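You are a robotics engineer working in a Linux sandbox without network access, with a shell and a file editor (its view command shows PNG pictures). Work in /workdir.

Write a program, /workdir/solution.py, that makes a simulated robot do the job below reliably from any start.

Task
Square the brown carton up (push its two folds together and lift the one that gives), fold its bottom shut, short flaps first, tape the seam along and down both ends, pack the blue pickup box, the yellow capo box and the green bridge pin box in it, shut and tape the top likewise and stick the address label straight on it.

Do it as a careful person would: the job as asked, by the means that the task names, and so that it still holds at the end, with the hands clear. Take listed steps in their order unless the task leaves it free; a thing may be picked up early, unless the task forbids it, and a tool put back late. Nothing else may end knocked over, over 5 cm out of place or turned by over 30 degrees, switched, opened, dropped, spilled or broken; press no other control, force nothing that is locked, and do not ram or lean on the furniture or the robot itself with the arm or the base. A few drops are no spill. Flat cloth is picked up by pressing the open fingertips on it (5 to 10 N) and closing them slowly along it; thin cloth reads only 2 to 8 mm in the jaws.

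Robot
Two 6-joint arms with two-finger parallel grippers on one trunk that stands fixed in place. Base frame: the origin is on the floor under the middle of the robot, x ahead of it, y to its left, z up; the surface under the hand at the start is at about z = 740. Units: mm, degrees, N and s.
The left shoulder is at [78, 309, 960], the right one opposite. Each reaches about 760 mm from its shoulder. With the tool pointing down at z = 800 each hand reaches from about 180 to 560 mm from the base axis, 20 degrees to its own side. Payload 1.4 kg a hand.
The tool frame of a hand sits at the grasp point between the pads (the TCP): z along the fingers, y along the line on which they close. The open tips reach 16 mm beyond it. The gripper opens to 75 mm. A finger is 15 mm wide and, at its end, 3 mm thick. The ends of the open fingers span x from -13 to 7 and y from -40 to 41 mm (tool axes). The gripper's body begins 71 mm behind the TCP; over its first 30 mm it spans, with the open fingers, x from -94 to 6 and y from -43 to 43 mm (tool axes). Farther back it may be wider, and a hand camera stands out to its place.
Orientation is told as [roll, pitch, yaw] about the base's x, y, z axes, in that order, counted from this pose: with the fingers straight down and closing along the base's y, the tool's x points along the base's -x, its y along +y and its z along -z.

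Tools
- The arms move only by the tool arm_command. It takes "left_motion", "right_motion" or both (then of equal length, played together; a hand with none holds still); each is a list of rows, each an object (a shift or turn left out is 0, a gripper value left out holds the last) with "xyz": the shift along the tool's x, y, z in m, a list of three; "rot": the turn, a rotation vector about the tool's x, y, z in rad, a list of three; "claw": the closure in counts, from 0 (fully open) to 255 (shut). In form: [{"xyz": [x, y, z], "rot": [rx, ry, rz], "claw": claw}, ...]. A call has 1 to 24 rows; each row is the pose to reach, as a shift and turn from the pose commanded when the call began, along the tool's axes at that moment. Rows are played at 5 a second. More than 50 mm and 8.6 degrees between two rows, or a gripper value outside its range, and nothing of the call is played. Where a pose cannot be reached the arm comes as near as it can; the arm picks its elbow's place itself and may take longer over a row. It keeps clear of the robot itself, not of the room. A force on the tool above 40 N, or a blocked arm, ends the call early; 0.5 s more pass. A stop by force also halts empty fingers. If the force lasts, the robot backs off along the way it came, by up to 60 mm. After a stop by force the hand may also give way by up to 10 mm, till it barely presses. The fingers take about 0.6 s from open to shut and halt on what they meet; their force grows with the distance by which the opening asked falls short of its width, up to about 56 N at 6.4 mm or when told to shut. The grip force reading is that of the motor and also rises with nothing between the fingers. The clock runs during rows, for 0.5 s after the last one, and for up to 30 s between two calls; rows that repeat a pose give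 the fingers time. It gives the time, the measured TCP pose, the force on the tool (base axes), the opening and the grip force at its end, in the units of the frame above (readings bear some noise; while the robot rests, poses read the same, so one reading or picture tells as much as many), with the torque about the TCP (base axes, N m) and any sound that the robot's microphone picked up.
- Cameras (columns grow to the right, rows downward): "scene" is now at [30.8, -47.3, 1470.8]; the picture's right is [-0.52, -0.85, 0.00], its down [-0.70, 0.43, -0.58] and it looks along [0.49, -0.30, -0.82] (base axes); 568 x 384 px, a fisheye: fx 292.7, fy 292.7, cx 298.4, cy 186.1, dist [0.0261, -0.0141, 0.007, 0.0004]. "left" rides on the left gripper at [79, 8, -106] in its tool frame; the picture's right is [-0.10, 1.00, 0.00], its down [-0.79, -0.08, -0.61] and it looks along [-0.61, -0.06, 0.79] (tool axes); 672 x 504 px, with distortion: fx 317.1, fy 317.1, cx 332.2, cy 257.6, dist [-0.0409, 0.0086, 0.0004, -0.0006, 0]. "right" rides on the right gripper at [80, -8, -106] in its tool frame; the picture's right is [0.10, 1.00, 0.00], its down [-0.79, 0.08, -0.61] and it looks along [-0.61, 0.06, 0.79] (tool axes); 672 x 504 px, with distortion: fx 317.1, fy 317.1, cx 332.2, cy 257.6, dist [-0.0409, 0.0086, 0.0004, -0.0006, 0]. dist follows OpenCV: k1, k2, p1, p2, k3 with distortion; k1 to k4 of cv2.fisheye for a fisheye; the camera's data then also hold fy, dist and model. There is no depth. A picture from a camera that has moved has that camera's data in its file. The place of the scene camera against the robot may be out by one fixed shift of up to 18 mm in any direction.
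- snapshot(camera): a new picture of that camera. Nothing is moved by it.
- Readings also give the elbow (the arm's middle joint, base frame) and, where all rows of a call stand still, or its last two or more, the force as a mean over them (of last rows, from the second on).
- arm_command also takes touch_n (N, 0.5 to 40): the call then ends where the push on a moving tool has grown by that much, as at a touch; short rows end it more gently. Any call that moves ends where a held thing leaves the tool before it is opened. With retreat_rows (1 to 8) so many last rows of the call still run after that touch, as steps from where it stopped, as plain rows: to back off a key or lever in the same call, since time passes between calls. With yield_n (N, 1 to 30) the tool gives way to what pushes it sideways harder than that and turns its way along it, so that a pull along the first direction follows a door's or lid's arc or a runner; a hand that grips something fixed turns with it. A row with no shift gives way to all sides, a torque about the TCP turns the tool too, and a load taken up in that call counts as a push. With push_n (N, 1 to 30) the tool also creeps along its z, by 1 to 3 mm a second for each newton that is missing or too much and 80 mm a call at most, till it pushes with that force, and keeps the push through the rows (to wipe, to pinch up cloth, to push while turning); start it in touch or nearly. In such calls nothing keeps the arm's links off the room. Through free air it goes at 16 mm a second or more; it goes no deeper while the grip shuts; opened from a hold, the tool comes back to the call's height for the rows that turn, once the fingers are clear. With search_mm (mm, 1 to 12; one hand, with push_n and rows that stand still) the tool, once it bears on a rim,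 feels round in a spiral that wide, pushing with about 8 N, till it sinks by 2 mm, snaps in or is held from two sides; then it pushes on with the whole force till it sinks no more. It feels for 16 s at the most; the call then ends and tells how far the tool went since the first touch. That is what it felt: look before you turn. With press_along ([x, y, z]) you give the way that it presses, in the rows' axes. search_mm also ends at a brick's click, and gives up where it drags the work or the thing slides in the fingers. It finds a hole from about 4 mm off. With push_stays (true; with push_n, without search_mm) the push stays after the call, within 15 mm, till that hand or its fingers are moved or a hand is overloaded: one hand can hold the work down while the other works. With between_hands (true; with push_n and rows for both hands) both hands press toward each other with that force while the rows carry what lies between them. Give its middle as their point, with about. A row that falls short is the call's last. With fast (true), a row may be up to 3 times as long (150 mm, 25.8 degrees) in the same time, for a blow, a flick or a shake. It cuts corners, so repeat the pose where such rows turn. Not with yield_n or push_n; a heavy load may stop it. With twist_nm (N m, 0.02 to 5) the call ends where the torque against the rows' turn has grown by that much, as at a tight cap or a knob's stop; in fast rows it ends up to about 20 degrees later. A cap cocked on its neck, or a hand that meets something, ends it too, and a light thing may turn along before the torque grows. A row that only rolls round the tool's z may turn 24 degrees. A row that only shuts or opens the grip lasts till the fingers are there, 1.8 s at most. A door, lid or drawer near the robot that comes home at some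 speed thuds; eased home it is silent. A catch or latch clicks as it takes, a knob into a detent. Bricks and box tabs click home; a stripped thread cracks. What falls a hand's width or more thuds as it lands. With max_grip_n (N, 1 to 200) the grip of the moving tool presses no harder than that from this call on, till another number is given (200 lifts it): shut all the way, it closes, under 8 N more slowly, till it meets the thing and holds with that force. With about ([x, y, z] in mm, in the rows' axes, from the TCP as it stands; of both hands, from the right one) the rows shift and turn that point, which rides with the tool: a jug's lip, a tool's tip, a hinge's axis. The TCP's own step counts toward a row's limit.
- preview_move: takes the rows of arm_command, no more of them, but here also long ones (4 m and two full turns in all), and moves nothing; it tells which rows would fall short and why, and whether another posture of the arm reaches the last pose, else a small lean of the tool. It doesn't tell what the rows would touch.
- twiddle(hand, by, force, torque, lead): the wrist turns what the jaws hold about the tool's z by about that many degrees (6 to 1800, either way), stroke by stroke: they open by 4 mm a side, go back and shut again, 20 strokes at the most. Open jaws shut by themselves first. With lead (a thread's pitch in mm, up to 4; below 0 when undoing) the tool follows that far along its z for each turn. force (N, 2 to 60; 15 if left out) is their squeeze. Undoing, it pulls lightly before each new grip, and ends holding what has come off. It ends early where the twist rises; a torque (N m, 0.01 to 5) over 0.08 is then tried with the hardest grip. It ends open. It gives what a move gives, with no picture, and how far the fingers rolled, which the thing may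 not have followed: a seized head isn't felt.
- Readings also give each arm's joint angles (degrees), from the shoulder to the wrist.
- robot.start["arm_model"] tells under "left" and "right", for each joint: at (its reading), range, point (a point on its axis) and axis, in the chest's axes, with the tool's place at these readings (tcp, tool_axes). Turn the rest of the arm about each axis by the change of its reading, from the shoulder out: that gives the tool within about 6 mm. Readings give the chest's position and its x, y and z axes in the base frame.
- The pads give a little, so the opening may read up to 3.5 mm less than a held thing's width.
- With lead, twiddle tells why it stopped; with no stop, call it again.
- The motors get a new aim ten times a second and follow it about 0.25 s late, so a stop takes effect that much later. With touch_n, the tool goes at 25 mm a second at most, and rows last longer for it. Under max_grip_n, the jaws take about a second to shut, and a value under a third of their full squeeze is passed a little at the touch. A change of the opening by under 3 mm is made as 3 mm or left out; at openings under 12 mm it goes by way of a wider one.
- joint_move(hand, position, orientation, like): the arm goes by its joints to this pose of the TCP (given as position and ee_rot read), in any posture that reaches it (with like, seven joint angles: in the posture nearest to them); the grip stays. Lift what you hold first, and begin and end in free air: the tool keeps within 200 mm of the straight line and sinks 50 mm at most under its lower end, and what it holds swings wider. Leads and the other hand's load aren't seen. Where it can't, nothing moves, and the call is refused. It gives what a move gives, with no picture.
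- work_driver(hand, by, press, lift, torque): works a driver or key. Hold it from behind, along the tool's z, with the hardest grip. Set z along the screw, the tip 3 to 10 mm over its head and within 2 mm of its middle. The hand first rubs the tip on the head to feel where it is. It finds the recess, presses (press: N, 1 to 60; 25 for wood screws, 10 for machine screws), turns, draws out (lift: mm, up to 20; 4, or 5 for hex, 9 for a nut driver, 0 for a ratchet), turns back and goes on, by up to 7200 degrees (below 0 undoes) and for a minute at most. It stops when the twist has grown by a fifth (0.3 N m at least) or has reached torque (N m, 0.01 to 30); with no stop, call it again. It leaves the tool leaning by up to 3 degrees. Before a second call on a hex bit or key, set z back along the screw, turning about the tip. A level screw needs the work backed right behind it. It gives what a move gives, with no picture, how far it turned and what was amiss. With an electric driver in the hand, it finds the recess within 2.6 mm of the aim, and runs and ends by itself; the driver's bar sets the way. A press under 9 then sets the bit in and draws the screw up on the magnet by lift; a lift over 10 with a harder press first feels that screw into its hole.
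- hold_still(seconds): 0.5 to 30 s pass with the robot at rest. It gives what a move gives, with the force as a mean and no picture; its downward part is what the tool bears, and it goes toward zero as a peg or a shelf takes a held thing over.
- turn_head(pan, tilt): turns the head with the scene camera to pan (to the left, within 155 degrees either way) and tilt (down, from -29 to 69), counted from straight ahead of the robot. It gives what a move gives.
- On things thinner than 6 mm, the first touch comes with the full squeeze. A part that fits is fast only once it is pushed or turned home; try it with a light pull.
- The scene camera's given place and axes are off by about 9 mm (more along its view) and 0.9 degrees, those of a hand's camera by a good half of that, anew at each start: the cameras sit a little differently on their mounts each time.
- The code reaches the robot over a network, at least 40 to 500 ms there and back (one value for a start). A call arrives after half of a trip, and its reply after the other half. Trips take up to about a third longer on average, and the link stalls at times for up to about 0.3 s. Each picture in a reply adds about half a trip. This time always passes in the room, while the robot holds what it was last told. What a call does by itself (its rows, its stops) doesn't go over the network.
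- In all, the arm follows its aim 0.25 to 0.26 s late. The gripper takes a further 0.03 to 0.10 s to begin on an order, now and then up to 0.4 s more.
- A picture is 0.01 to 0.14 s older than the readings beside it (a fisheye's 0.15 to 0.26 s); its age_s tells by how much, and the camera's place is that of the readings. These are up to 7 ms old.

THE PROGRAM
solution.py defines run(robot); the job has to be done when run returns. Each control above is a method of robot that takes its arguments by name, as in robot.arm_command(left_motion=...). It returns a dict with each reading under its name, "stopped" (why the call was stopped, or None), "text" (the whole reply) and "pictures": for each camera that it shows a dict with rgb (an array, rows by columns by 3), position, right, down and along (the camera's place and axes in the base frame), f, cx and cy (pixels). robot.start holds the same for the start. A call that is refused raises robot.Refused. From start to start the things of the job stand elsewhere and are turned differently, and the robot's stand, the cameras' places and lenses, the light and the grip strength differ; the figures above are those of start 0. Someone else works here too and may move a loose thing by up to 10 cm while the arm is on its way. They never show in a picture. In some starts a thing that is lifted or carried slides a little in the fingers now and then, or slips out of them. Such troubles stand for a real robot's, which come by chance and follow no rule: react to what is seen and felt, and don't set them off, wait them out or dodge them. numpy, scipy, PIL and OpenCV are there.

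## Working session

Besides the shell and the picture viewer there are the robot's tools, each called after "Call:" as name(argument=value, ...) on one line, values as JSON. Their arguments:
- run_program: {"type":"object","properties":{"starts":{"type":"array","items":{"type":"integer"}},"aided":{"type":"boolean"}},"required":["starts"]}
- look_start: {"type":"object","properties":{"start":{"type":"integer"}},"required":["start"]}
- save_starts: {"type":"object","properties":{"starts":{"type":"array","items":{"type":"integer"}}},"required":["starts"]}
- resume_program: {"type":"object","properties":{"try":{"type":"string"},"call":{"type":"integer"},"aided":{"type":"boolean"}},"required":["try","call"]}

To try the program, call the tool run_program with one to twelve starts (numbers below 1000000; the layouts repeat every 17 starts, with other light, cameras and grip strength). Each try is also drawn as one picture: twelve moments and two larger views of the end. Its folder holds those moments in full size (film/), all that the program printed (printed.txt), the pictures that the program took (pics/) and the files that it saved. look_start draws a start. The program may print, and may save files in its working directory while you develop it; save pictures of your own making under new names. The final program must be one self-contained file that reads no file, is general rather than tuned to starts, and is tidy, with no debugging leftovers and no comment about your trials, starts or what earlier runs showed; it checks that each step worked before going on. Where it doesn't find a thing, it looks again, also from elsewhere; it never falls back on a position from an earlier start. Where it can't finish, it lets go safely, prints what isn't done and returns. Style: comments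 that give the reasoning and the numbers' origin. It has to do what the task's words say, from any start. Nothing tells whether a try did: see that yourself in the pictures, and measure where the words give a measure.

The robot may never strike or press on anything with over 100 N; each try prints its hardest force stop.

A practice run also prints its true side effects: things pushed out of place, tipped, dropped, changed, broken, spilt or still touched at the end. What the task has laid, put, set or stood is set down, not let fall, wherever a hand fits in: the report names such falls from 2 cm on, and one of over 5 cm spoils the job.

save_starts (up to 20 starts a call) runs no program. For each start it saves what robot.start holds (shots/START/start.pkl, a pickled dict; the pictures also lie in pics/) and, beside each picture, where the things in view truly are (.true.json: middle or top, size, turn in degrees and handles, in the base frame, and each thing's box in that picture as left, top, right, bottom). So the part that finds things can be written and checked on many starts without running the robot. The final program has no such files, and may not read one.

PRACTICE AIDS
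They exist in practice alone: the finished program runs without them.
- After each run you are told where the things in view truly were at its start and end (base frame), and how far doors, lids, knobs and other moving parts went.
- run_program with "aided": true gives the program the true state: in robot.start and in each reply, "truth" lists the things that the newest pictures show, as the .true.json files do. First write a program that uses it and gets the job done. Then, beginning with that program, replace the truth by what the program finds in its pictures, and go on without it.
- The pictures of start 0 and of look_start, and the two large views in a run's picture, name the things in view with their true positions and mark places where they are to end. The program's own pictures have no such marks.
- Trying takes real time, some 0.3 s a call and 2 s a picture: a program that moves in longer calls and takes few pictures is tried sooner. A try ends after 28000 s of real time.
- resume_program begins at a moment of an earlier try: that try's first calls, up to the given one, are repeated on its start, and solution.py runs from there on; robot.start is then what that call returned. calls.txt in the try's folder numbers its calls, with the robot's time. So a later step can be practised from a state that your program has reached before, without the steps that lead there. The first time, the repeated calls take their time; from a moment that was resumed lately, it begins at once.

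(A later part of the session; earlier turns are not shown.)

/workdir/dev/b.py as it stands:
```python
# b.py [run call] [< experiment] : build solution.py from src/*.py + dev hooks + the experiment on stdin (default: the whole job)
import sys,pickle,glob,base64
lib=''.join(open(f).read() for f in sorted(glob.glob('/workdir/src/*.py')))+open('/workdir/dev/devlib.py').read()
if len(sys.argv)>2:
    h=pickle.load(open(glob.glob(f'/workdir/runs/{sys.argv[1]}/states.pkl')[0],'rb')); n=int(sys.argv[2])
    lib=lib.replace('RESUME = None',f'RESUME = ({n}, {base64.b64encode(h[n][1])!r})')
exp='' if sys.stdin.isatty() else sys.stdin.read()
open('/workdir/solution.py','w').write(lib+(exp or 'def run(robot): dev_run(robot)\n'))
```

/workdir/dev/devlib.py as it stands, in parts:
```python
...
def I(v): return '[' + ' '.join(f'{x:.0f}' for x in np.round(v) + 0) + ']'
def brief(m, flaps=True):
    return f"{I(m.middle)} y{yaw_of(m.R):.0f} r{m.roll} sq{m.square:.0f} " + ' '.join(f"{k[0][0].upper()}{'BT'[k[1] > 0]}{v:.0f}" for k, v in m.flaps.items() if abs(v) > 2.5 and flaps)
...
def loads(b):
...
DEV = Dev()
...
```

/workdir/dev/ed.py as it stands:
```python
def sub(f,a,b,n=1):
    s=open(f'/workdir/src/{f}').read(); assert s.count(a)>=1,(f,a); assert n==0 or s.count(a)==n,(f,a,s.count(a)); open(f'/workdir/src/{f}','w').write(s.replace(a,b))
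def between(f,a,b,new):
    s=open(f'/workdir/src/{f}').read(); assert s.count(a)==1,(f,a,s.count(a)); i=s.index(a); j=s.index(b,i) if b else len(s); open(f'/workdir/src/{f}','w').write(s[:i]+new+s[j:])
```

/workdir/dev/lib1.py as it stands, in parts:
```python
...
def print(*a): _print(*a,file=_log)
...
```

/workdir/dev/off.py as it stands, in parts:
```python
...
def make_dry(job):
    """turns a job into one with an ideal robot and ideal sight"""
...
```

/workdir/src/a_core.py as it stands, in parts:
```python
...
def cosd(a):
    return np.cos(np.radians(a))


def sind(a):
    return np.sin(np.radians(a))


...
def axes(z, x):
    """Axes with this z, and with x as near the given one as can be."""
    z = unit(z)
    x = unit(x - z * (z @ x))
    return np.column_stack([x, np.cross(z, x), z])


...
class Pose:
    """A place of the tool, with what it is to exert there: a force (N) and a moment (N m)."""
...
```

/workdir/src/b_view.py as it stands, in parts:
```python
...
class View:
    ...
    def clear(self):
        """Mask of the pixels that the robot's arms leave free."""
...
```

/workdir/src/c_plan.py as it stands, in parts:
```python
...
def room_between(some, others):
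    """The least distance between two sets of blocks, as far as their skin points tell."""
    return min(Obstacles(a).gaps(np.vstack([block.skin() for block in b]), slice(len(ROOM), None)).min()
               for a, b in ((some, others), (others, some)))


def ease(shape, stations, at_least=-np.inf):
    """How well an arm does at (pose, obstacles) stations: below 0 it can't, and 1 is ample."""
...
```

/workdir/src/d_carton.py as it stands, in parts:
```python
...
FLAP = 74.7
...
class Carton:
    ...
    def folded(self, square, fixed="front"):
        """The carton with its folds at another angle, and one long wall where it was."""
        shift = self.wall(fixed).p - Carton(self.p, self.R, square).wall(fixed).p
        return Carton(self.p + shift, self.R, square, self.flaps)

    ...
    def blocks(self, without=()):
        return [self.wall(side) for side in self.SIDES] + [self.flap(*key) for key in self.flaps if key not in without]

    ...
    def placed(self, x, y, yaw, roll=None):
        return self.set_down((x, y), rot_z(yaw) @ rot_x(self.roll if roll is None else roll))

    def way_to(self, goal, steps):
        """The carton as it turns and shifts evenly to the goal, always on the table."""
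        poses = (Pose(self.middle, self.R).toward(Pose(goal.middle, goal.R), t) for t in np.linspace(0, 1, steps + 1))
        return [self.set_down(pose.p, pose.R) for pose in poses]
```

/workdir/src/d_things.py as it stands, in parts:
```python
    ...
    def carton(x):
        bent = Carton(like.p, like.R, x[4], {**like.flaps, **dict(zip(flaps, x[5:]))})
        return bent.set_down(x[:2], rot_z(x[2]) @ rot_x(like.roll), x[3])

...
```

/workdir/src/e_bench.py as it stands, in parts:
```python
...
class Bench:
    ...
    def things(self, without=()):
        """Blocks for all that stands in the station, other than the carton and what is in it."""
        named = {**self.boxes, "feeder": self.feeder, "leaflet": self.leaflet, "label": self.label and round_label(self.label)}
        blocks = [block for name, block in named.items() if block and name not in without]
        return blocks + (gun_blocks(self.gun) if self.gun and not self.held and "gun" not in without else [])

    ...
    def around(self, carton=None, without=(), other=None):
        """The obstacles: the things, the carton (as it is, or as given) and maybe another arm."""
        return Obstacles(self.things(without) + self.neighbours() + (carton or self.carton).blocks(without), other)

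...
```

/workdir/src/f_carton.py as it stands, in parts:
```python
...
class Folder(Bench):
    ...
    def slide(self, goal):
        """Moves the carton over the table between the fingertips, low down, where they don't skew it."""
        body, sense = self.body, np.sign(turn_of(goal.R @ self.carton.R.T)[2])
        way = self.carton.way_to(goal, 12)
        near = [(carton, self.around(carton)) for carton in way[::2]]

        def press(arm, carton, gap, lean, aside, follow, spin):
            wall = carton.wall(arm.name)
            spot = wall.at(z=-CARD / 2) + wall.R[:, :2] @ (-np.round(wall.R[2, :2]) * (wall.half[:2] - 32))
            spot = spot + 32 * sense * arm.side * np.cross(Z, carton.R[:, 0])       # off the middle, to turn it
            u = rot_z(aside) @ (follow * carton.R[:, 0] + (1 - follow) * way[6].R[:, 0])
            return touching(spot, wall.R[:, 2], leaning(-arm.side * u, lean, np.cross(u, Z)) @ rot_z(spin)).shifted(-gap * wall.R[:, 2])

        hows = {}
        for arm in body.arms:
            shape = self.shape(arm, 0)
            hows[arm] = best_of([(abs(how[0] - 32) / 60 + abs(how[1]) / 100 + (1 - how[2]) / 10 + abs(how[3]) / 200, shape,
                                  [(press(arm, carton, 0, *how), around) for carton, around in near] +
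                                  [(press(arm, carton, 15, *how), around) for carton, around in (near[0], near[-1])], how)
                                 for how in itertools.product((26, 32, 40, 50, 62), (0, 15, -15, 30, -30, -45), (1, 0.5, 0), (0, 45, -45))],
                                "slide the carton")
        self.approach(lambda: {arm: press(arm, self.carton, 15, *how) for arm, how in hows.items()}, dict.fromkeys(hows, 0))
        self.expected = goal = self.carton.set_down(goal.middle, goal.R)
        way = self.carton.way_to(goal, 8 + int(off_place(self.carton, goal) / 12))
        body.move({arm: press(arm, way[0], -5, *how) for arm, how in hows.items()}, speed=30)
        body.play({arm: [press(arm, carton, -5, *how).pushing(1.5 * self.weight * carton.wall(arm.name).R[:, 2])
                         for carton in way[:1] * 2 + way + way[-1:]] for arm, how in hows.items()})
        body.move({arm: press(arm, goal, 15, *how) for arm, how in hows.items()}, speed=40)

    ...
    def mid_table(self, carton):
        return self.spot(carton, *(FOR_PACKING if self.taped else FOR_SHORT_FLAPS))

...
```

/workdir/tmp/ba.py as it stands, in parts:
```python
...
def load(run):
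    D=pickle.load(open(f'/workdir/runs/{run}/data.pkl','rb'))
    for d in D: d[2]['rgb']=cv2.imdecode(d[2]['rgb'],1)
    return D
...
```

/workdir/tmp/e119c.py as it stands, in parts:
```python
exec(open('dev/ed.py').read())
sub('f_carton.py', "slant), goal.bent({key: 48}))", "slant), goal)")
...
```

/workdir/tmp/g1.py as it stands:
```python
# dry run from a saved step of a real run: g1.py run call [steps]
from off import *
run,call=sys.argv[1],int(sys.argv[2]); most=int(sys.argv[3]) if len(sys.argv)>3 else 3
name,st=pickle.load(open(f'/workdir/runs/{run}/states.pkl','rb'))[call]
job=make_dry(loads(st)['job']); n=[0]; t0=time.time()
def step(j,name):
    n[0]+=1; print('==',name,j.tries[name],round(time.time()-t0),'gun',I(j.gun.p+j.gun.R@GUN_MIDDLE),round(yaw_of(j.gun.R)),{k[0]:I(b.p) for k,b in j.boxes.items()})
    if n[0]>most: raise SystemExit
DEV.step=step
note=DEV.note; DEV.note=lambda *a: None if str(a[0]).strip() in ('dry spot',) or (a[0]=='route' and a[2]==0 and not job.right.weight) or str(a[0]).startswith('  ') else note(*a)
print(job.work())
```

```bash
cd /workdir && grep -v "^route\|^  " tmp/dry9.txt | cut -c1-190 | tail -50; echo; grep -v "^route\|^  " tmp/dry8.txt | cut -c1-190 | grep -A8 "fold the back top\|fold the front top" | head -40
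```

```text
choose stand the carton up 0.98 [30, -40] 
choose slide the carton -0.5 [40, 30, 0, 45] station 8/9 room 67 q[33 49 87 4 71 25] gap -7 to 8 [504 79 812] by [-6 33 -82 14]
choose stand the carton up 0.94 [30, -40] 
choose slide the carton -0.65 [32, 30, 0.5, 45] station 0/9 room 65 q[44 35 110 1 82 35] gap -7 to 27 [417 -60 818] by [-80 -33 -62 0]
choose stand the carton up 0.78 [30, -40] 
choose slide the carton -1.38 [32, 30, 0.5, 45] station 6/9 room 51 q[33 55 71 25 69 12] gap -12 to 7 [563 -211 873] by [-82 33 -82 14]
choose stand the carton up -2.42 [30, -20] station 0/10 room 23 q[75 33 131 -65 103 -63] gap -15 to 2 [0 0 1000] by 11 deck -0
0 TROUBLE no way to stand the carton up
dry spot 0.34 [393 -246 865] y-89 r90 sq90 
dry spot 0.64 [357 -264 865] y-63 r90 sq90 
dry gun spot (array([0., 0., 0.]), np.float64(0.0)) 0.0
dry spot 0.15 [393 -169 865] y-88 r270 sq90 
dry spot 2.86 [345 -225 818] y-88 r0 sq85 
== place the carton to turn the carton from 0 to 270 degrees #3 (37 s) [345 -180 818] y-84 r0 sq85 
choose slide the carton 1.0 [32, 0, 1, 0] 
choose slide the carton 1.0 [40, 0, 1, 0] 
dry spot 0.34 [393 -246 865] y-89 r90 sq90 
dry spot 0.64 [357 -264 865] y-63 r90 sq90 
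dry gun spot (array([0., 0., 0.]), np.float64(0.0)) 0.0
dry spot 0.15 [393 -169 865] y-88 r270 sq90 
== turn the carton from 0 to 270 degrees #4 (39 s) [345 -225 818] y-88 r0 sq85 
dry spot 0.15 [393 -169 865] y-88 r270 sq85 
choose stand the carton up 1.0 [30, -20] 
choose slide the carton -2.61 [40, 30, 1, 0] station 6/9 room 45 q[29 62 65 21 60 51] gap -19 to 7 [563 -211 873] by [-82 -33 -82 14]
choose stand the carton up 1.0 [30, -20] 
choose slide the carton -2.54 [32, 30, 1, 0] station 6/9 room 42 q[28 62 62 32 65 46] gap -19 to 7 [563 -211 873] by [-82 -33 -82 14]
choose stand the carton up 1.0 [30, -40] 
choose slide the carton -1.01 [40, 30, 0, 45] station 8/9 room 60 q[33 53 80 10 67 19] gap -10 to 7 [563 -211 873] by [-82 33 -82 14]
choose stand the carton up 0.98 [30, -40] 
choose slide the carton -0.66 [40, 30, 0, 45] station 8/9 room 66 q[33 50 86 6 70 23] gap -8 to 8 [504 79 812] by [-6 33 -82 14]
choose stand the carton up 0.94 [30, -40] 
choose slide the carton -0.61 [32, 30, 0.5, 45] station 8/9 room 60 q[30 51 80 20 71 16] gap -7 to 8 [504 79 812] by [7 33 -62 0]
choose stand the carton up 0.78 [30, -40] 
choose slide the carton -1.32 [32, 30, 0, 45] station 0/9 room 74 q[46 43 94 9 77 28] gap -11 to 27 [426 -110 818] by [-80 -33 -62 0]
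choose stand the carton up -2.42 [30, -20] station 0/10 room 23 q[75 33 131 -65 103 -63] gap -15 to 2 [0 0 1000] by 11 deck -0
0 TROUBLE no way to stand the carton up
dry spot 0.34 [393 -246 865] y-89 r90 sq90 
dry spot 0.64 [357 -264 865] y-63 r90 sq90 
dry gun spot (array([0., 0., 0.]), np.float64(0.0)) 0.0
dry spot 0.15 [393 -169 865] y-88 r270 sq90 
dry spot 3.07 [429 -154 818] y-87 r0 sq85 
== place the carton to turn the carton from 0 to 270 degrees #4 (48 s) [345 -225 818] y-88 r0 sq85 
choose slide the carton 1.0 [32, 15, 1, 0] 
choose slide the carton 1.0 [50, -30, 1, 0] 
dry spot 0.34 [393 -246 865] y-89 r90 sq90 
dry spot 0.64 [357 -264 865] y-63 r90 sq90 
dry gun spot (array([0., 0., 0.]), np.float64(0.0)) 0.0
dry spot 0.15 [393 -169 865] y-88 r270 sq90 
== turn the carton from 0 to 270 degrees #5 (50 s) [429 -154 818] y-87 r0 sq85 
END stuck 735

== fold the front top flap #1 (67 s) [417 -236 792] y-88 r90 sq89 
dry spot 1.3 [393 -234 792] y-66 r90 sq89 
choose hold a long flap 0.22 [22] station 4/7 room 3 q[49 62 113 -85 73 -86] gap 46 to 0 [600 0 540] by [7 -48 -62 0]
dry spot 0.77 [417 -236 792] y-88 r90 sq90 
dry spot 1.3 [393 -234 792] y-66 r90 sq90 
dry gun spot (array([0., 0., 0.]), np.float64(0.0)) 0.0
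dry spot 0.79 [417 -236 792] y-88 r90 sq89 
== fold the back top flap #1 (74 s) [417 -236 792] y-88 r90 sq89 
dry spot 1.3 [393 -234 792] y-66 r90 sq89 
choose hold a long flap 0.82 [8] 
dry spot 0.77 [417 -236 792] y-88 r90 sq90 
dry spot 1.3 [393 -234 792] y-66 r90 sq90 
dry gun spot (array([0., 0., 0.]), np.float64(0.0)) 0.0
dry spot 1.3 [393 -234 792] y-66 r90 sq89 
== tape the top #1 (79 s) [393 -234 792] y-66 r90 sq89 
choose brace 0.3 [95, 58, 62, -40, -90]
```

```bash
cd /workdir && grep -v "^route\|^  " tmp/dry9.txt | cut -c1-170 | head -42; echo; grep "^==\|TROUBLE\|stand the\|leaflet" runs/118_start145/log.txt | cut -c1-170 | head -30; sed -n '/def stand_up/,/self.approach/p' src/f_carton.py
```

```text
dry spot 0.34 [393 -246 865] y-89 r90 sq90 
dry spot 0.64 [357 -264 865] y-63 r90 sq90 
dry gun spot (array([ 1.8, -5.1, -0. ]), np.float64(11.343748615342633)) 0.38
== move the gun for the bottom #1 (3 s) [292 -270 748] y-92 r0 sq3 
choose move the gun 1.0 [np.False_, -185, 0, -36, 0] 
dry spot 0.34 [393 -246 865] y-89 r90 sq90 
dry spot 0.64 [357 -264 865] y-63 r90 sq90 
dry gun spot (array([0., 0., 0.]), np.float64(0.0)) 0.0
dry spot 0.15 [393 -169 865] y-88 r270 sq90 
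== square the carton up #1 (5 s) [292 -270 748] y-92 r0 sq3 
choose push the left fold 0.85 [0, 43] 
choose push the right fold 0.72 [0, 28] 
dry spot 0.34 [393 -246 865] y-89 r90 sq90 
dry spot 0.64 [357 -264 865] y-63 r90 sq90 
dry gun spot (array([0., 0., 0.]), np.float64(0.0)) 0.0
dry spot 0.15 [393 -169 865] y-88 r270 sq90 
== turn the carton from 0 to 270 degrees #1 (7 s) [291 -287 818] y-92 r0 sq85 
dry spot 0.15 [393 -169 865] y-88 r270 sq85 
choose stand the carton up 1.0 [30, -20] 
choose slide the carton -2.61 [40, 30, 1, 0] station 6/9 room 45 q[29 62 65 21 60 51] gap -19 to 7 [563 -211 873] by [-82 -33 -82 14]
choose stand the carton up 1.0 [30, -20] 
choose slide the carton -2.17 [40, 15, 0, 45] station 8/9 room 42 q[27 61 62 30 56 -4] gap -17 to 8 [504 79 812] by [7 33 -62 0]
choose stand the carton up 1.0 [30, -40] 
choose slide the carton -1.31 [40, 30, 0, 45] station 8/9 room 58 q[33 53 78 11 66 17] gap -11 to 7 [563 -211 873] by [-82 33 -82 14]
choose stand the carton up 0.98 [30, -40] 
choose slide the carton -0.78 [32, 30, 0, 45] station 8/9 room 53 q[34 54 73 22 73 20] gap -8 to 7 [563 -211 873] by [-82 33 -82 14]
choose stand the carton up 0.94 [30, -40] 
choose slide the carton -0.61 [32, 30, 0, 45] station 0/9 room 68 q[56 47 88 10 84 39] gap -7 to 27 [379 -178 818] by [-80 -33 -62 0]
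choose stand the carton up 0.78 [30, -40] 
choose slide the carton -1.13 [32, 30, 0, 45] station 0/9 room 67 q[56 47 87 12 81 34] gap -10 to 27 [379 -178 818] by [-80 -33 -62 0]
choose stand the carton up -2.42 [30, -20] station 0/10 room 23 q[75 33 131 -65 103 -63] gap -15 to 2 [0 0 1000] by 11 deck -0
0 TROUBLE no way to stand the carton up
dry spot 0.34 [393 -246 865] y-89 r90 sq90 
dry spot 0.64 [357 -264 865] y-63 r90 sq90 
dry gun spot (array([0., 0., 0.]), np.float64(0.0)) 0.0
dry spot 0.15 [393 -169 865] y-88 r270 sq90 
dry spot 1.94 [345 -210 818] y-88 r0 sq85 
== place the carton to turn the carton from 0 to 270 degrees #1 (16 s) [291 -287 818] y-92 r0 sq85 
choose slide the carton 1.0 [32, 0, 1, -45] 
choose slide the carton 1.0 [40, 0, 1, 0] 
dry spot 0.34 [393 -246 865] y-89 r90 sq90 
dry spot 0.64 [357 -264 865] y-63 r90 sq90 

leaflet [50.1 -0.2  0.4] 0.67
survey dz 8.0 front 133.0 border 160.0 leaflet [560 -207 873] gun [533 -604 771] label [534 84 816] ['blue pickup box', 'yellow capo box', 'green bridge pin box']
== 48 move the gun for the bottom #1 (160 s)
== 66 square the carton up #1 (184 s)
== 101 turn the carton from 0 to 270 degrees #1 (229 s)
choose stand the carton up 1.0 [30, -20] 
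choose stand the carton up 1.0 [30, -20] 
choose stand the carton up 0.34 [30, -40] 
== 119 turn the carton from 0 to 270 degrees #2 (262 s)
choose stand the carton up 1.0 [30, -20] 
choose stand the carton up 1.0 [30, -20] 
choose stand the carton up 0.37 [30, -40] 
== 142 fold the right bottom flap #1 (301 s)
== 171 fold the left bottom flap #1 (350 s)
== 209 crease the left bottom flap #1 (407 s)
== 222 crease the right bottom flap #1 (424 s)
== 238 fold the back bottom flap #1 (445 s)
== 257 fold the front bottom flap #1 (474 s)
== 279 tape the bottom #1 (510 s)
325 TROUBLE the roller does not find the carton
== 354 place the carton to tape the bottom #1 (607 s)
== 373 tape the bottom #2 (631 s)
421 TROUBLE the roller does not find the carton
== 450 place the carton to tape the bottom #2 (729 s)
== 467 tape the bottom #3 (755 s)
== 577 tape the bottom #4 (921 s)
577 TROUBLE no way to tape the carton
== 591 place the carton to tape the bottom #3 (943 s)
== 611 tape the bottom #5 (973 s)
655 TROUBLE the roller does not find the carton
    def stand_up(self, roll, reluctance):
        """Takes the lying carton by its upper flap on the robot's side, and rolls it over until that end is up.

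        The hand starts 25 degrees ahead, which the flap's crease gives, so the wrist has that much less to turn.
        Where another place is better for that by more than the reluctance, the carton is only slid there.
        As a slide ends up to 12 mm short, the hand is to have that much more room behind it.
        """
        body, arm = self.body, self.left
        key = ("front", 1) if roll == UPRIGHT else ("back", -1)
        goal = self.mid_table(self.carton.placed(0, 0, 0, roll))
        bends = np.interp(range(25), (0, 16, 24), (25, 25, 0))

        def grasp(carton, bend, back, slant, along):
            flap, u = carton.flap(*key, -bend), carton.R[:, 0]
            inward = -key[1] * flap.R[:, 1]
            return Pose(flap.p + along * u + (18 - FLAP / 2 - 40 * back) * inward - back * 10 * u,
                        axes(cosd(slant) * u + sind(slant) * inward, inward))

        def entry(carton, back, *how):
            return Pose(grasp(carton, -carton.flaps[key], back, *how).p, grasp(carton, bends[0], back, *how).R)

        options, shape, things = [], self.shape(arm, 30), self.things()
        places = [self.carton.placed(goal.middle[0] + dx, goal.middle[1] + dy, yaw)
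                  for dx in (-25, 0, 20, 40) for dy in (-20, 15) for yaw in (-108, -98, -88)]
        for first in [self.carton] + places:
            way, slid = first.way_to(goal, 6), first is not self.carton
            near = [self.around(carton, [key]) for carton in way]
            cost = off_place(first, self.carton) / 2000 + reluctance * slid
            cost += np.linalg.norm((first.middle - goal.middle)[:2]) / 400
            cost += max(0, 10 - min(room_between(carton.blocks(), things) for carton in way)) / 8
            for how in itertools.product((22, 30, 40, 50), (0, -20, -40)):
                stations = [(entry(first, back, *how), near[0]) for back in (1 + 0.3 * slid, 0)] + [(grasp(goal, 0, 1, *how), near[-1])]
                stations += [(grasp(carton, bend, 0, *how), around) for carton, bend, around in zip(way, bends[::4], near)]
                options.append((cost + abs(how[1] + 20) / 150 + abs(how[0] - 30) / 60, shape, stations, (first, *how)))
        while True:
            first, *how = best_of(options, "stand the carton up")
            if first is self.carton:
                break
            try:
                return self.slide(first)
            except Unreachable:
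                options = [option for option in options if option[-1][0] is not first]
        self.approach(lambda: {arm: entry(self.carton, 1, *how)}, {arm: 40})
```

View /workdir/tmp/plan9.png

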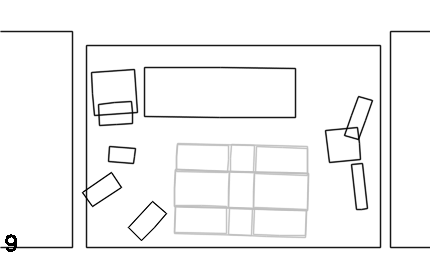

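```bash
cd /workdir && export OMP_NUM_THREADS=1 OPENBLAS_NUM_THREADS=1 && cat > tmp/su1.py <<'EOF'
from off import *
DEV.f=open('/dev/null','w')
src=sys.argv[1]
if src.isdigit():
    job=make_dry(loads(open(f'/workdir/tmp/job{src}.pkl','rb').read())['job'])
    c=job.carton.folded(85).placed(291,-287,-92,0); job.carton=c
else:
    st=[s for c,(n,s) in pickle.load(open(f'/workdir/runs/{src}/states.pkl','rb')).items() if n.startswith('turn the carton from 0')][0]
    job=make_dry(loads(st)['job']); c=job.carton
print(brief(c,False), I(job.leaflet.p), I(job.label.p))
self=job; roll=270; arm=job.left; key=("back",-1)
goal=self.mid_table(self.carton.placed(0,0,0,roll)); print('goal',brief(goal,False))
bends = np.interp(range(25), (0, 16, 24), (25, 25, 0))
def grasp(carton, bend, back, slant, along):
    flap, u = carton.flap(*key, -bend), carton.R[:, 0]
    inward = -key[1] * flap.R[:, 1]
    return Pose(flap.p + along * u + (18 - FLAP / 2 - 40 * back) * inward - back * 10 * u, axes(cosd(slant) * u + sind(slant) * inward, inward))
def entry(carton, back, *how):
    return Pose(grasp(carton, -carton.flaps[key], back, *how).p, grasp(carton, bends[0], back, *how).R)
shape=self.shape(arm,30)
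class Stop(Exception): pass
log=[]
DEV.chose=lambda what,found,*a: log.append(found)
def appr(*a,**k): raise Stop
job.approach=appr
for x in (350,368,385,400,415):
  for y in (-250,-220,-190,-155):
    out=[]
    for yaw in (-115,-108,-98,-88):
        first=c.placed(x,y,yaw); way=first.way_to(goal,6); near=[self.around(k,[key]) for k in way]; best=-9
        for how in itertools.product((22,30,40,50),(0,-20,-40)):
            st=[(entry(first,back,*how),near[0]) for back in (1.3,0)]+[(grasp(goal,0,1,*how),near[-1])]+[(grasp(k,b,0,*how),a) for k,b,a in zip(way,bends[::4],near)]
            best=max(best,ease(shape,st,best))
        s=''
        if best>-0.5:
            log.clear()
            try: job.slide(first)
            except (Stop,Unreachable): pass
            s=' '.join(f'{v:4.1f}' for v in log)
        out.append(f'{yaw}: su{best:5.1f} sl {s:10s} rm{min(room_between(k.blocks(),self.things()) for k in way):4.0f}|')
    print(x,y,*out,flush=True)
EOF
(timeout 280 dev/py tmp/su1.py 9 > tmp/a.txt 2>&1 & timeout 280 dev/py tmp/su1.py 118_start145 > tmp/b.txt 2>&1; wait); cat tmp/a.txt tmp/b.txt
```

```text
[291 -287 818] y-92 r0 sq85  [563 -211 873] [536 81 815]
goal [393 -169 865] y-88 r270 sq85 
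350 -250 -115: su -5.5 sl            rm  -1| -108: su -8.0 sl            rm   0| -98: su -9.0 sl            rm   6| -88: su -9.0 sl            rm  15|
350 -220 -115: su -5.7 sl            rm   2| -108: su -8.1 sl            rm   1| -98: su -9.0 sl            rm   6| -88: su -9.0 sl            rm  15|
350 -190 -115: su -5.9 sl            rm   5| -108: su -8.3 sl            rm   1| -98: su -9.0 sl            rm   6| -88: su -9.0 sl            rm  13|
350 -155 -115: su -5.7 sl            rm   6| -108: su -8.5 sl            rm  -0| -98: su -9.0 sl            rm  -7| -88: su -9.0 sl            rm  -7|
368 -250 -115: su -4.1 sl            rm  -1| -108: su -5.2 sl            rm  -1| -98: su -9.0 sl            rm  -1| -88: su -9.0 sl            rm  -0|
368 -220 -115: su -4.3 sl            rm  -1| -108: su -5.3 sl            rm  -1| -98: su -9.0 sl            rm  -1| -88: su -9.0 sl            rm  -1|
368 -190 -115: su -4.6 sl            rm  -1| -108: su -5.5 sl            rm  -1| -98: su -9.0 sl            rm   2| -88: su -9.0 sl            rm  -1|
368 -155 -115: su -4.7 sl            rm   1| -108: su -5.7 sl            rm  -1| -98: su -9.0 sl            rm  -0| -88: su -9.0 sl            rm  -3|
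385 -250 -115: su -0.1 sl  0.1  1.0  rm  -1| -108: su -3.7 sl            rm  -1| -98: su -6.1 sl            rm  -1| -88: su -9.0 sl            rm  -1|
385 -220 -115: su -0.1 sl  0.1  1.0  rm  -1| -108: su -3.9 sl            rm  -1| -98: su -6.2 sl            rm  -1| -88: su -9.0 sl            rm  -1|
385 -190 -115: su -0.1 sl  0.2  1.0  rm  -1| -108: su -4.1 sl            rm  -1| -98: su -6.3 sl            rm  -1| -88: su -9.0 sl            rm  -1|
385 -155 -115: su -0.1 sl -0.9       rm  -1| -108: su -4.1 sl            rm  -1| -98: su -6.4 sl            rm  -1| -88: su -9.0 sl            rm  -1|
400 -250 -115: su  1.0 sl -2.2       rm  -1| -108: su -1.1 sl            rm  -1| -98: su -3.7 sl            rm  -1| -88: su -6.1 sl            rm  -1|
400 -220 -115: su  1.0 sl -2.1       rm  -1| -108: su -1.1 sl            rm  -1| -98: su -3.8 sl            rm  -1| -88: su -6.0 sl            rm  -1|
400 -190 -115: su  1.0 sl -2.1       rm  -1| -108: su -1.2 sl            rm  -1| -98: su -3.9 sl            rm  -1| -88: su -6.1 sl            rm  -1|
400 -155 -115: su  1.0 sl -1.2       rm  -1| -108: su -1.2 sl            rm  -1| -98: su -3.9 sl            rm  -1| -88: su -6.2 sl            rm  -1|
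415 -250 -115: su  1.0 sl -2.5       rm  -1| -108: su  1.0 sl -1.5       rm  -1| -98: su -2.9 sl            rm  -1| -88: su -3.7 sl            rm  -1|
415 -220 -115: su  1.0 sl -2.6       rm  -1| -108: su  1.0 sl -1.4       rm  -1| -98: su -2.9 sl            rm  -1| -88: su -3.6 sl            rm  -1|
415 -190 -115: su  1.0 sl -2.9       rm  -1| -108: su  1.0 sl -1.6       rm  -1| -98: su -3.0 sl            rm  -1| -88: su -3.4 sl            rm  -1|
415 -155 -115: su  1.0 sl -2.5       rm  -1| -108: su  0.8 sl -1.4       rm  -1| -98: su -3.2 sl            rm  -1| -88: su -3.5 sl            rm  -1|
[281 -289 820] y-92 r0 sq86  [560 -207 873] [534 84 816]
goal [381 -172 865] y-88 r270 sq86 
350 -250 -115: su -2.9 sl            rm  -1| -108: su -6.3 sl            rm  -1| -98: su -9.0 sl            rm   2| -88: su -9.0 sl            rm  11|
350 -220 -115: su -3.0 sl            rm  -1| -108: su -6.2 sl            rm   5| -98: su -9.0 sl            rm   2| -88: su -9.0 sl            rm  11|
350 -190 -115: su -3.2 sl            rm   4| -108: su -6.1 sl            rm   4| -98: su -9.0 sl            rm   3| -88: su -9.0 sl            rm  11|
350 -155 -115: su -3.4 sl            rm   4| -108: su -5.9 sl            rm   2| -98: su -9.0 sl            rm  -7| -88: su -9.0 sl            rm  -7|
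368 -250 -115: su -1.4 sl            rm  -1| -108: su -2.6 sl            rm  -1| -98: su -8.7 sl            rm  -1| -88: su -9.0 sl            rm  -1|
368 -220 -115: su -1.4 sl            rm  -1| -108: su -2.7 sl            rm  -1| -98: su -8.8 sl            rm  -1| -88: su -9.0 sl            rm  -1|
368 -190 -115: su -1.5 sl            rm  -1| -108: su -2.8 sl            rm  -1| -98: su -8.8 sl            rm  -1| -88: su -9.0 sl            rm  -1|
368 -155 -115: su -1.4 sl            rm  -1| -108: su -3.0 sl            rm  -1| -98: su -8.9 sl            rm  -1| -88: su -9.0 sl            rm  -1|
385 -250 -115: su  0.8 sl -0.5  1.0  rm  -1| -108: su -1.0 sl            rm  -1| -98: su -3.3 sl            rm  -1| -88: su -8.6 sl            rm  -1|
385 -220 -115: su  0.8 sl -0.4  1.0  rm  -1| -108: su -1.0 sl            rm  -1| -98: su -3.4 sl            rm  -1| -88: su -8.7 sl            rm  -1|
385 -190 -115: su  0.8 sl -0.4  1.0  rm  -1| -108: su -1.0 sl            rm  -1| -98: su -3.4 sl            rm  -1| -88: su -8.7 sl            rm  -1|
385 -155 -115: su  0.8 sl -1.3       rm  -1| -108: su -1.0 sl            rm  -1| -98: su -3.4 sl            rm  -1| -88: su -8.8 sl            rm  -1|
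400 -250 -115: su  1.0 sl -2.7       rm  -1| -108: su  0.2 sl  0.2  1.0  rm  -1| -98: su -0.9 sl            rm  -1| -88: su -4.7 sl            rm  -1|
400 -220 -115: su  1.0 sl -2.7       rm  -1| -108: su  0.1 sl  0.2  1.0  rm  -1| -98: su -0.9 sl            rm  -1| -88: su -4.5 sl            rm  -1|
400 -190 -115: su  1.0 sl -2.6       rm  -1| -108: su  0.1 sl  0.0  1.0  rm  -1| -98: su -0.9 sl            rm  -1| -88: su -4.4 sl            rm  -1|
400 -155 -115: su  1.0 sl -1.8       rm  -1| -108: su -0.0 sl -1.1       rm  -1| -98: su -1.0 sl            rm  -1| -88: su -4.5 sl            rm  -1|
415 -250 -115: su  1.0 sl -2.5       rm  -1| -108: su  1.0 sl -2.0       rm  -1| -98: su -0.5 sl            rm  -1| -88: su -3.5 sl            rm  -1|
415 -220 -115: su  1.0 sl -2.6       rm  -1| -108: su  1.0 sl -2.0       rm  -1| -98: su -0.4 sl  1.0  1.0  rm  -1| -88: su -1.3 sl            rm  -1|
415 -190 -115: su  1.0 sl -2.8       rm  -1| -108: su  1.0 sl -1.9       rm  -1| -98: su -0.5 sl            rm  -1| -88: su -1.0 sl            rm  -1|
415 -155 -115: su  1.0 sl -2.6       rm  -1| -108: su  1.0 sl -1.8       rm  -1| -98: su -0.6 sl            rm  -1| -88: su -0.8 sl            rm  -1|
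```

```bash
cd /workdir && export OMP_NUM_THREADS=1 OPENBLAS_NUM_THREADS=1 && cp src/f_carton.py tmp/f_keep.py && python3 - <<'EOF'
exec(open('dev/ed.py').read())
sub('f_carton.py', "(0, 15, -15, 30, -30, -45), (1, 0.5, 0), (0, 45, -45))]", "(0, 15, -15, 30, -30, 45, -45), (1, 0.5, 0), (0, 45, -45, 90, -90, 135, -135, 180))]")
EOF
python3 dev/b.py < /dev/null; sed -i 's/for x in (350,368,385,400,415)/for x in (393,405,418)/; s/for y in (-250,-220,-190,-155)/for y in (-230,-190,-155)/; s/for yaw in (-115,-108,-98,-88)/for yaw in (-115,-108,-98)/; s/DEV.chose=.*/DEV.chose=lambda what,found,*a: log.append((round(found,1),DEV.best[2]))/; s/s=. ..join.*/s=str(log[0])/' tmp/su1.py
(timeout 400 dev/py tmp/su1.py 9 > tmp/a.txt 2>&1 & timeout 400 dev/py tmp/su1.py 118_start145 > tmp/b.txt 2>&1; wait); cat tmp/a.txt tmp/b.txt | sed 's/np.float64//g'
```

```text
[291 -287 818] y-92 r0 sq85  [563 -211 873] [536 81 815]
goal [393 -169 865] y-88 r270 sq85 
393 -230 -115: su  0.9 sl ((0.9), (50, 45, 0, 45)) rm  -1| -108: su -3.3 sl            rm  -1| -98: su -4.9 sl            rm  -1|
393 -190 -115: su  0.9 sl ((0.9), (50, 45, 0, 45)) rm  -1| -108: su -3.5 sl            rm  -1| -98: su -5.1 sl            rm  -1|
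393 -155 -115: su  0.9 sl ((-0.4), (40, 45, 0, 45)) rm  -1| -108: su -3.7 sl            rm  -1| -98: su -5.3 sl            rm  -1|
405 -230 -115: su  1.0 sl ((0.3), (50, 45, 0, 45)) rm  -1| -108: su -0.1 sl ((0.3), (40, 45, 0.5, 45)) rm  -1| -98: su -3.0 sl            rm  -1|
405 -190 -115: su  1.0 sl ((-0.0), (50, 45, 0, 45)) rm  -1| -108: su -0.1 sl ((0.3), (40, 45, 0.5, 45)) rm  -1| -98: su -3.2 sl            rm  -1|
405 -155 -115: su  1.0 sl ((-1.1), (32, 45, 0.5, 45)) rm  -1| -108: su -0.1 sl ((0.0), (40, 45, 0, 45)) rm  -1| -98: su -3.4 sl            rm  -1|
418 -230 -115: su  1.0 sl ((-1.6), (50, 45, 0, 45)) rm  -1| -108: su  1.0 sl ((0.0), (40, 45, 0, 45)) rm  -1| -98: su -2.8 sl            rm  -1|
418 -190 -115: su  1.0 sl ((-1.2), (50, 45, 0, 45)) rm  -1| -108: su  1.0 sl ((0.0), (40, 45, 0, 45)) rm  -1| -98: su -3.0 sl            rm  -1|
418 -155 -115: su  1.0 sl ((-1.2), (40, 45, 0, 45)) rm  -1| -108: su  0.9 sl ((-0.8), (32, 45, 1, 45)) rm  -1| -98: su -3.1 sl            rm  -1|
[281 -289 820] y-92 r0 sq86  [560 -207 873] [534 84 816]
goal [381 -172 865] y-88 r270 sq86 
393 -230 -115: su  1.0 sl ((-0.6), (40, 45, 0, 45)) rm  -1| -108: su -0.6 sl            rm  -1| -98: su -2.3 sl            rm  -1|
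393 -190 -115: su  1.0 sl ((-0.6), (40, 45, 0, 45)) rm  -1| -108: su -0.7 sl            rm  -1| -98: su -2.4 sl            rm  -1|
393 -155 -115: su  1.0 sl ((-0.6), (40, 45, 0, 45)) rm  -1| -108: su -0.9 sl            rm  -1| -98: su -2.4 sl            rm  -1|
405 -230 -115: su  1.0 sl ((-0.9), (40, 45, 0, 45)) rm  -1| -108: su  1.0 sl ((-0.5), (50, 30, 0, 45)) rm  -1| -98: su -0.5 sl            rm  -1|
405 -190 -115: su  1.0 sl ((-0.8), (40, 45, 0, 45)) rm  -1| -108: su  0.9 sl ((-0.7), (40, 30, 0, 45)) rm  -1| -98: su -0.5 sl            rm  -1|
405 -155 -115: su  1.0 sl ((-1.4), (40, 45, 0, 45)) rm  -1| -108: su  0.9 sl ((-1.2), (32, 45, 0.5, 45)) rm  -1| -98: su -0.6 sl            rm  -1|
418 -230 -115: su  1.0 sl ((-2.0), (50, 45, 1, 90)) rm  -1| -108: su  1.0 sl ((-1.3), (40, 45, 0, 45)) rm  -1| -98: su -0.1 sl (1.0, (40, 30, 0.5, 45)) rm  -1|
418 -190 -115: su  1.0 sl ((-2.0), (40, 15, 1, 135)) rm  -1| -108: su  1.0 sl ((-1.3), (40, 45, 0, 45)) rm  -1| -98: su -0.1 sl ((0.3), (40, 30, 0, 45)) rm  -1|
418 -155 -115: su  1.0 sl ((-1.4), (40, 45, 0, 45)) rm  -1| -108: su  1.0 sl ((-1.2), (32, 45, 0.5, 45)) rm  -1| -98: su -0.1 sl ((-0.7), (32, 30, 1, 45)) rm  -1|
```

```bash
cd /workdir && export OMP_NUM_THREADS=1 OPENBLAS_NUM_THREADS=1 && cp tmp/f_keep.py src/f_carton.py && python3 - <<'EOF'
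exec(open('dev/ed.py').read())
sub('f_carton.py', "for how in itertools.product((26, 32, 40, 50, 62), (0, 15, -15, 30, -30, -45), (1, 0.5, 0), (0, 45, -45))]", "for how in itertools.product((26, 32, 40, 50, 62), range(-45, 61, 15), (1, 0.5, 0), (0, 45, -45))]")
sub('f_carton.py', "for dx in (-25, 0, 20, 40) for dy in (-20, 15) for yaw in (-108, -98, -88)]", "for dx in (-25, -8, 4, 16, 28, 40) for dy in (-45, -20, 15) for yaw in (-115, -107, -98, -88)]")
EOF
python3 dev/b.py < /dev/null; grep -l "leaflet \[5[56]" runs/*/log.txt | tail -12 | tr '\n' ' '; (timeout 300 dev/py tmp/dry.py 9 > tmp/a.txt 2>&1 & timeout 300 dev/py tmp/g1.py 118_start145 101 3 > tmp/b.txt 2>&1; wait); cat tmp/a.txt; grep "^==\|^choose\|TROUBLE\|hold lean" tmp/dry9.txt | cut -c1-170 | head -70; cut -c1-170 tmp/b.txt
```

```text
runs/095_start9/log.txt runs/099_start26/log.txt runs/102_start9/log.txt runs/103_start9/log.txt runs/104_start43/log.txt runs/105_start60/log.txt runs/106_start77/log.txt runs/107_start66/log.txt runs/118_start143/log.txt runs/118_start145/log.txt 9 None 95 4139
== move the gun for the bottom #1 (3 s) [292 -270 748] y-92 r0 sq3 
choose move the gun 1.0 [np.False_, -185, 0, -36, 0] 
== square the carton up #1 (5 s) [292 -270 748] y-92 r0 sq3 
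choose push the left fold 0.85 [0, 43] 
choose push the right fold 0.72 [0, 28] 
== turn the carton from 0 to 270 degrees #1 (7 s) [291 -287 818] y-92 r0 sq85 
choose stand the carton up 1.0 [30, -20] 
choose slide the carton -0.31 [50, 45, 0, 45] station 8/9 room 68 q[33 50 93 -13 70 30] gap -5 to 8 [504 79 812] by [-6 33 -82 14]
choose slide the carton 1.0 [40, 0, 1, 0] 
== turn the carton from 0 to 270 degrees #2 (12 s) [409 -189 818] y-115 r0 sq85 
choose stand the carton up 1.0 [30, -20] 
== fold the right bottom flap #1 (16 s) [393 -169 865] y-88 r270 sq85 
choose fold a short flap 0.73 [] 
choose fold a short flap 0.73 [] 
== fold the left bottom flap #1 (18 s) [393 -164 865] y-88 r270 sq89 
choose fold a short flap 0.22 [] station 2/8 room 32 q[47 32 69 56 73 53] gap -2 to 20 [316 -171 954] by [7 20 -27 0] other0 85 other1 64
choose fold a short flap 0.22 [] station 2/8 room 32 q[46 31 71 56 72 53] gap -2 to 20 [316 -165 954] by [7 20 -27 0] other0 85 other1 64
== crease the left bottom flap #1 (22 s) [393 -246 865] y-89 r270 sq89 
choose crease a flap 1.0 [8, -30] 
== crease the right bottom flap #1 (23 s) [393 -246 865] y-89 r270 sq89 
choose crease a flap 1.0 [8, -30] 
== fold the back bottom flap #1 (25 s) [393 -246 865] y-89 r270 sq89 
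choose hold a long flap 0.7 [22] 
== fold the front bottom flap #1 (27 s) [393 -246 865] y-89 r270 sq89 
choose hold a long flap -0.05 [22] station 3/7 room 22 q[39 42 87 -12 24 31] gap -4 to 23 [442 -246 941] by [-48 34 -27 0]
== tape the bottom #1 (30 s) [357 -264 865] y-63 r270 sq89 
choose brace 1.0 [50, 58, 62, -40, -45]
hold lean 38 13.0
== turn the carton from 270 to 90 degrees #1 (34 s) [357 -264 865] y-63 r270 sq89 
choose turn the carton 0.96 [50, 15, 0] 
choose turn the carton 1.0 [40, -40, 0] 
== turn the carton from 180 to 90 degrees #1 (35 s) [393 -225 818] y-75 r180 sq89 
choose stand the carton up 1.0 [30, -40] 
choose slide the carton 0.3 [50, 30, 0, 45] 
choose slide the carton 0.97 [32, 0, 1, 0] 
== turn the carton from 180 to 90 degrees #2 (39 s) [397 -210 818] y-115 r180 sq89 
choose stand the carton up 1.0 [30, -20] 
== pack the blue pickup box #1 (41 s) [381 -225 792] y-82 r90 sq89 
choose move the blue pickup box 1.0 [] 
== pack the blue pickup box #2 (43 s) [381 -225 792] y-82 r90 sq89 
choose pack the blue pickup box 0.17 [3, 1, 0] station 0/4 room 32 q[5 27 120 31 90 86] gap -3 to 8 [457 -213 881] by 2
== make room #1 (44 s) [381 -225 792] y-82 r90 sq89 
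== pack the yellow capo box #1 (45 s) [381 -225 792] y-82 r90 sq89 
choose pack the yellow capo box 0.16 [11, -1, 0] station 0/4 room 32 q[4 24 127 18 89 86] gap -3 to 15 [334 -232 766] by [-32 -40 -10 0]
== pack the green bridge pin box #1 (45 s) [381 -225 792] y-82 r90 sq89 
choose move the green bridge pin box 1.0 [] 
== pack the green bridge pin box #2 (46 s) [381 -225 792] y-82 r90 sq89 
choose pack the green bridge pin box 1.0 [11, 1, 0] 
== fold the right top flap #1 (53 s) [381 -225 792] y-82 r90 sq89 
choose fold a short flap 1.0 [] 
choose fold a short flap 1.0 [] 
== fold the left top flap #1 (58 s) [393 -169 792] y-88 r90 sq89 
choose fold a short flap 1.0 [] 
choose fold a short flap 1.0 [] 
== crease the left top flap #1 (65 s) [393 -261 792] y-89 r90 sq89 
choose crease a flap 1.0 [8, -30] 
== crease the right top flap #1 (68 s) [393 -261 792] y-89 r90 sq89 
choose crease a flap 1.0 [8, -30] 
== fold the front top flap #1 (74 s) [393 -261 792] y-89 r90 sq89 
choose hold a long flap 0.15 [0] station 4/7 room 2 q[46 62 111 -86 46 -86] gap 45 to 0 [600 0 540] by [7 -48 -62 0]
== fold the back top flap #1 (82 s) [393 -261 792] y-89 r90 sq89 
choose hold a long flap -0.05 [22] station 3/7 room 23 q[40 53 87 -23 25 32] gap -4 to 18 [442 -258 868] by [-48 34 -27 0]
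== tape the top #1 (88 s) [393 -234 792] y-62 r90 sq89 
choose brace 1.0 [50, 66, 62, -40, -45]
hold lean 34 13.9
== stick the label on #1 (92 s) [393 -234 793] y-62 r90 sq89 
choose take the label 1.0 [0, 20, -1] 
choose press the label on 0.93 [25, -30, -135] 
== smooth the label #1 (95 s) [393 -234 793] y-62 r90 sq89 
choose press the label on 1.0 [15, 0, -180] 
dry gun spot (array([-0.,  0., -0.]), np.float64(0.0)) 0.0
== turn the carton from 0 to 270 degrees 1 3 gun [419 -582 769] 19 {'b': '[206 -4 759]', 'y': '[290 119 756]', 'g': '[386 63 754]'}
choose stand the carton up 1.0 [30, -20] 
choose slide the carton -0.63 [40, 45, 0, 45] station 6/9 room 61 q[38 52 81 6 76 31] gap -7 to 19 [444 -91 818] by [-6 -33 -82 14]
choose stand the carton up 1.0 [30, -20] 
choose slide the carton -1.0 [40, 45, 0, 45] station 8/9 room 69 q[32 48 89 3 72 27] gap -10 to 8 [502 82 813] by [-6 33 -82 14]
choose stand the carton up 1.0 [30, -20] 
choose slide the carton -1.44 [40, 45, 0, 45] station 8/9 room 58 q[35 54 78 8 74 29] gap -12 to 7 [560 -207 873] by [-82 33 -82 14]
choose stand the carton up 1.0 [30, -20] 
choose slide the carton -1.42 [40, 45, 0, 45] station 8/9 room 65 q[32 50 85 5 72 26] gap -12 to 8 [502 82 813] by [-6 33 -82 14]
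choose stand the carton up 1.0 [30, -20] 
choose slide the carton -0.63 [40, 45, 0, 45] station 6/9 room 55 q[40 56 75 8 77 33] gap -7 to 19 [444 -116 818] by [-6 -33 -82 14]
choose stand the carton up 1.0 [30, -20] 
choose slide the carton -2.6 [40, 30, 0, 0] station 6/9 room 46 q[31 62 66 18 63 57] gap -19 to 7 [560 -207 873] by [-82 -33 -82 14]
choose stand the carton up 1.0 [30, -20] 
choose slide the carton -1.52 [32, 45, 0.5, 45] station 8/9 room 48 q[35 57 68 22 77 27] gap -13 to 7 [560 -207 873] by [-82 33 -82 14]
choose stand the carton up 1.0 [30, -20] 
choose slide the carton -1.52 [40, 45, 0, 45] station 6/9 room 61 q[33 53 81 7 72 27] gap -13 to 7 [560 -207 873] by [-82 33 -82 14]
choose stand the carton up 1.0 [30, -20] 
choose slide the carton -1.19 [32, 45, 0.5, 45] station 6/9 room 55 q[34 53 75 19 76 26] gap -11 to 19 [454 -50 818] by [-6 -33 -82 14]
choose stand the carton up 1.0 [30, -20] 
choose slide the carton -1.48 [40, 45, 0, 45] station 8/9 room 52 q[37 57 72 10 75 31] gap -12 to 7 [560 -207 873] by [-82 33 -82 14]
choose stand the carton up 1.0 [30, -20] 
choose slide the carton -1.5 [32, 45, 0, 45] station 6/9 room 41 q[40 61 61 25 81 34] gap -13 to 19 [454 -110 818] by [-6 -33 -82 14]
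choose stand the carton up 1.0 [30, -20] 
choose slide the carton -2.61 [26, 30, 0.5, 0] station 6/9 room -4 q[36 82 16 57 71 51] gap -19 to 26 [392 -79 818] by [84 0 -116 20]
choose stand the carton up 1.0 [30, -40] 
choose slide the carton -0.91 [40, 30, 0, 45] station 8/9 room 59 q[34 53 79 11 67 18] gap -9 to 7 [560 -207 873] by [-82 33 -82 14]
choose stand the carton up 0.97 [30, -40] 
choose slide the carton -1.19 [32, 45, 0.5, 45] station 6/9 room 59 q[35 51 79 17 76 27] gap -11 to 19 [442 -50 818] by [-6 -33 -82 14]
choose stand the carton up 1.0 [22, -20] 
choose slide the carton -0.67 [50, 30, 0, 45] station 8/9 room 61 q[34 53 86 -6 63 23] gap -8 to 7 [560 -207 873] by [-82 33 -82 14]
choose stand the carton up 0.79 [30, -40] 
choose slide the carton -0.38 [40, 30, 0, 45] station 8/9 room 56 q[35 54 76 13 65 16] gap -6 to 7 [560 -207 873] by [-82 33 -82 14]
choose slide the carton 1.0 [40, 0, 1, 45] 
dry gun spot (array([-0.,  0., -0.]), np.float64(0.0)) 0.0
== turn the carton from 0 to 270 degrees 2 29 gun [419 -582 769] 19 {'b': '[206 -4 759]', 'y': '[290 119 756]', 'g': '[386 63 754]'}
choose stand the carton up 0.89 [30, -20] 
dry gun spot (array([-0.,  0., -0.]), np.float64(0.0)) 0.0
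== fold the right bottom flap 1 33 gun [419 -582 769] 19 {'b': '[206 -4 759]', 'y': '[290 119 756]', 'g': '[386 63 754]'}
choose fold a short flap 0.72 [] 
choose fold a short flap 0.72 [] 
dry gun spot (array([-0.,  0., -0.]), np.float64(0.0)) 0.0
== fold the left bottom flap 1 34 gun [419 -582 769] 19 {'b': '[206 -4 759]', 'y': '[290 119 756]', 'g': '[386 63 754]'}
```

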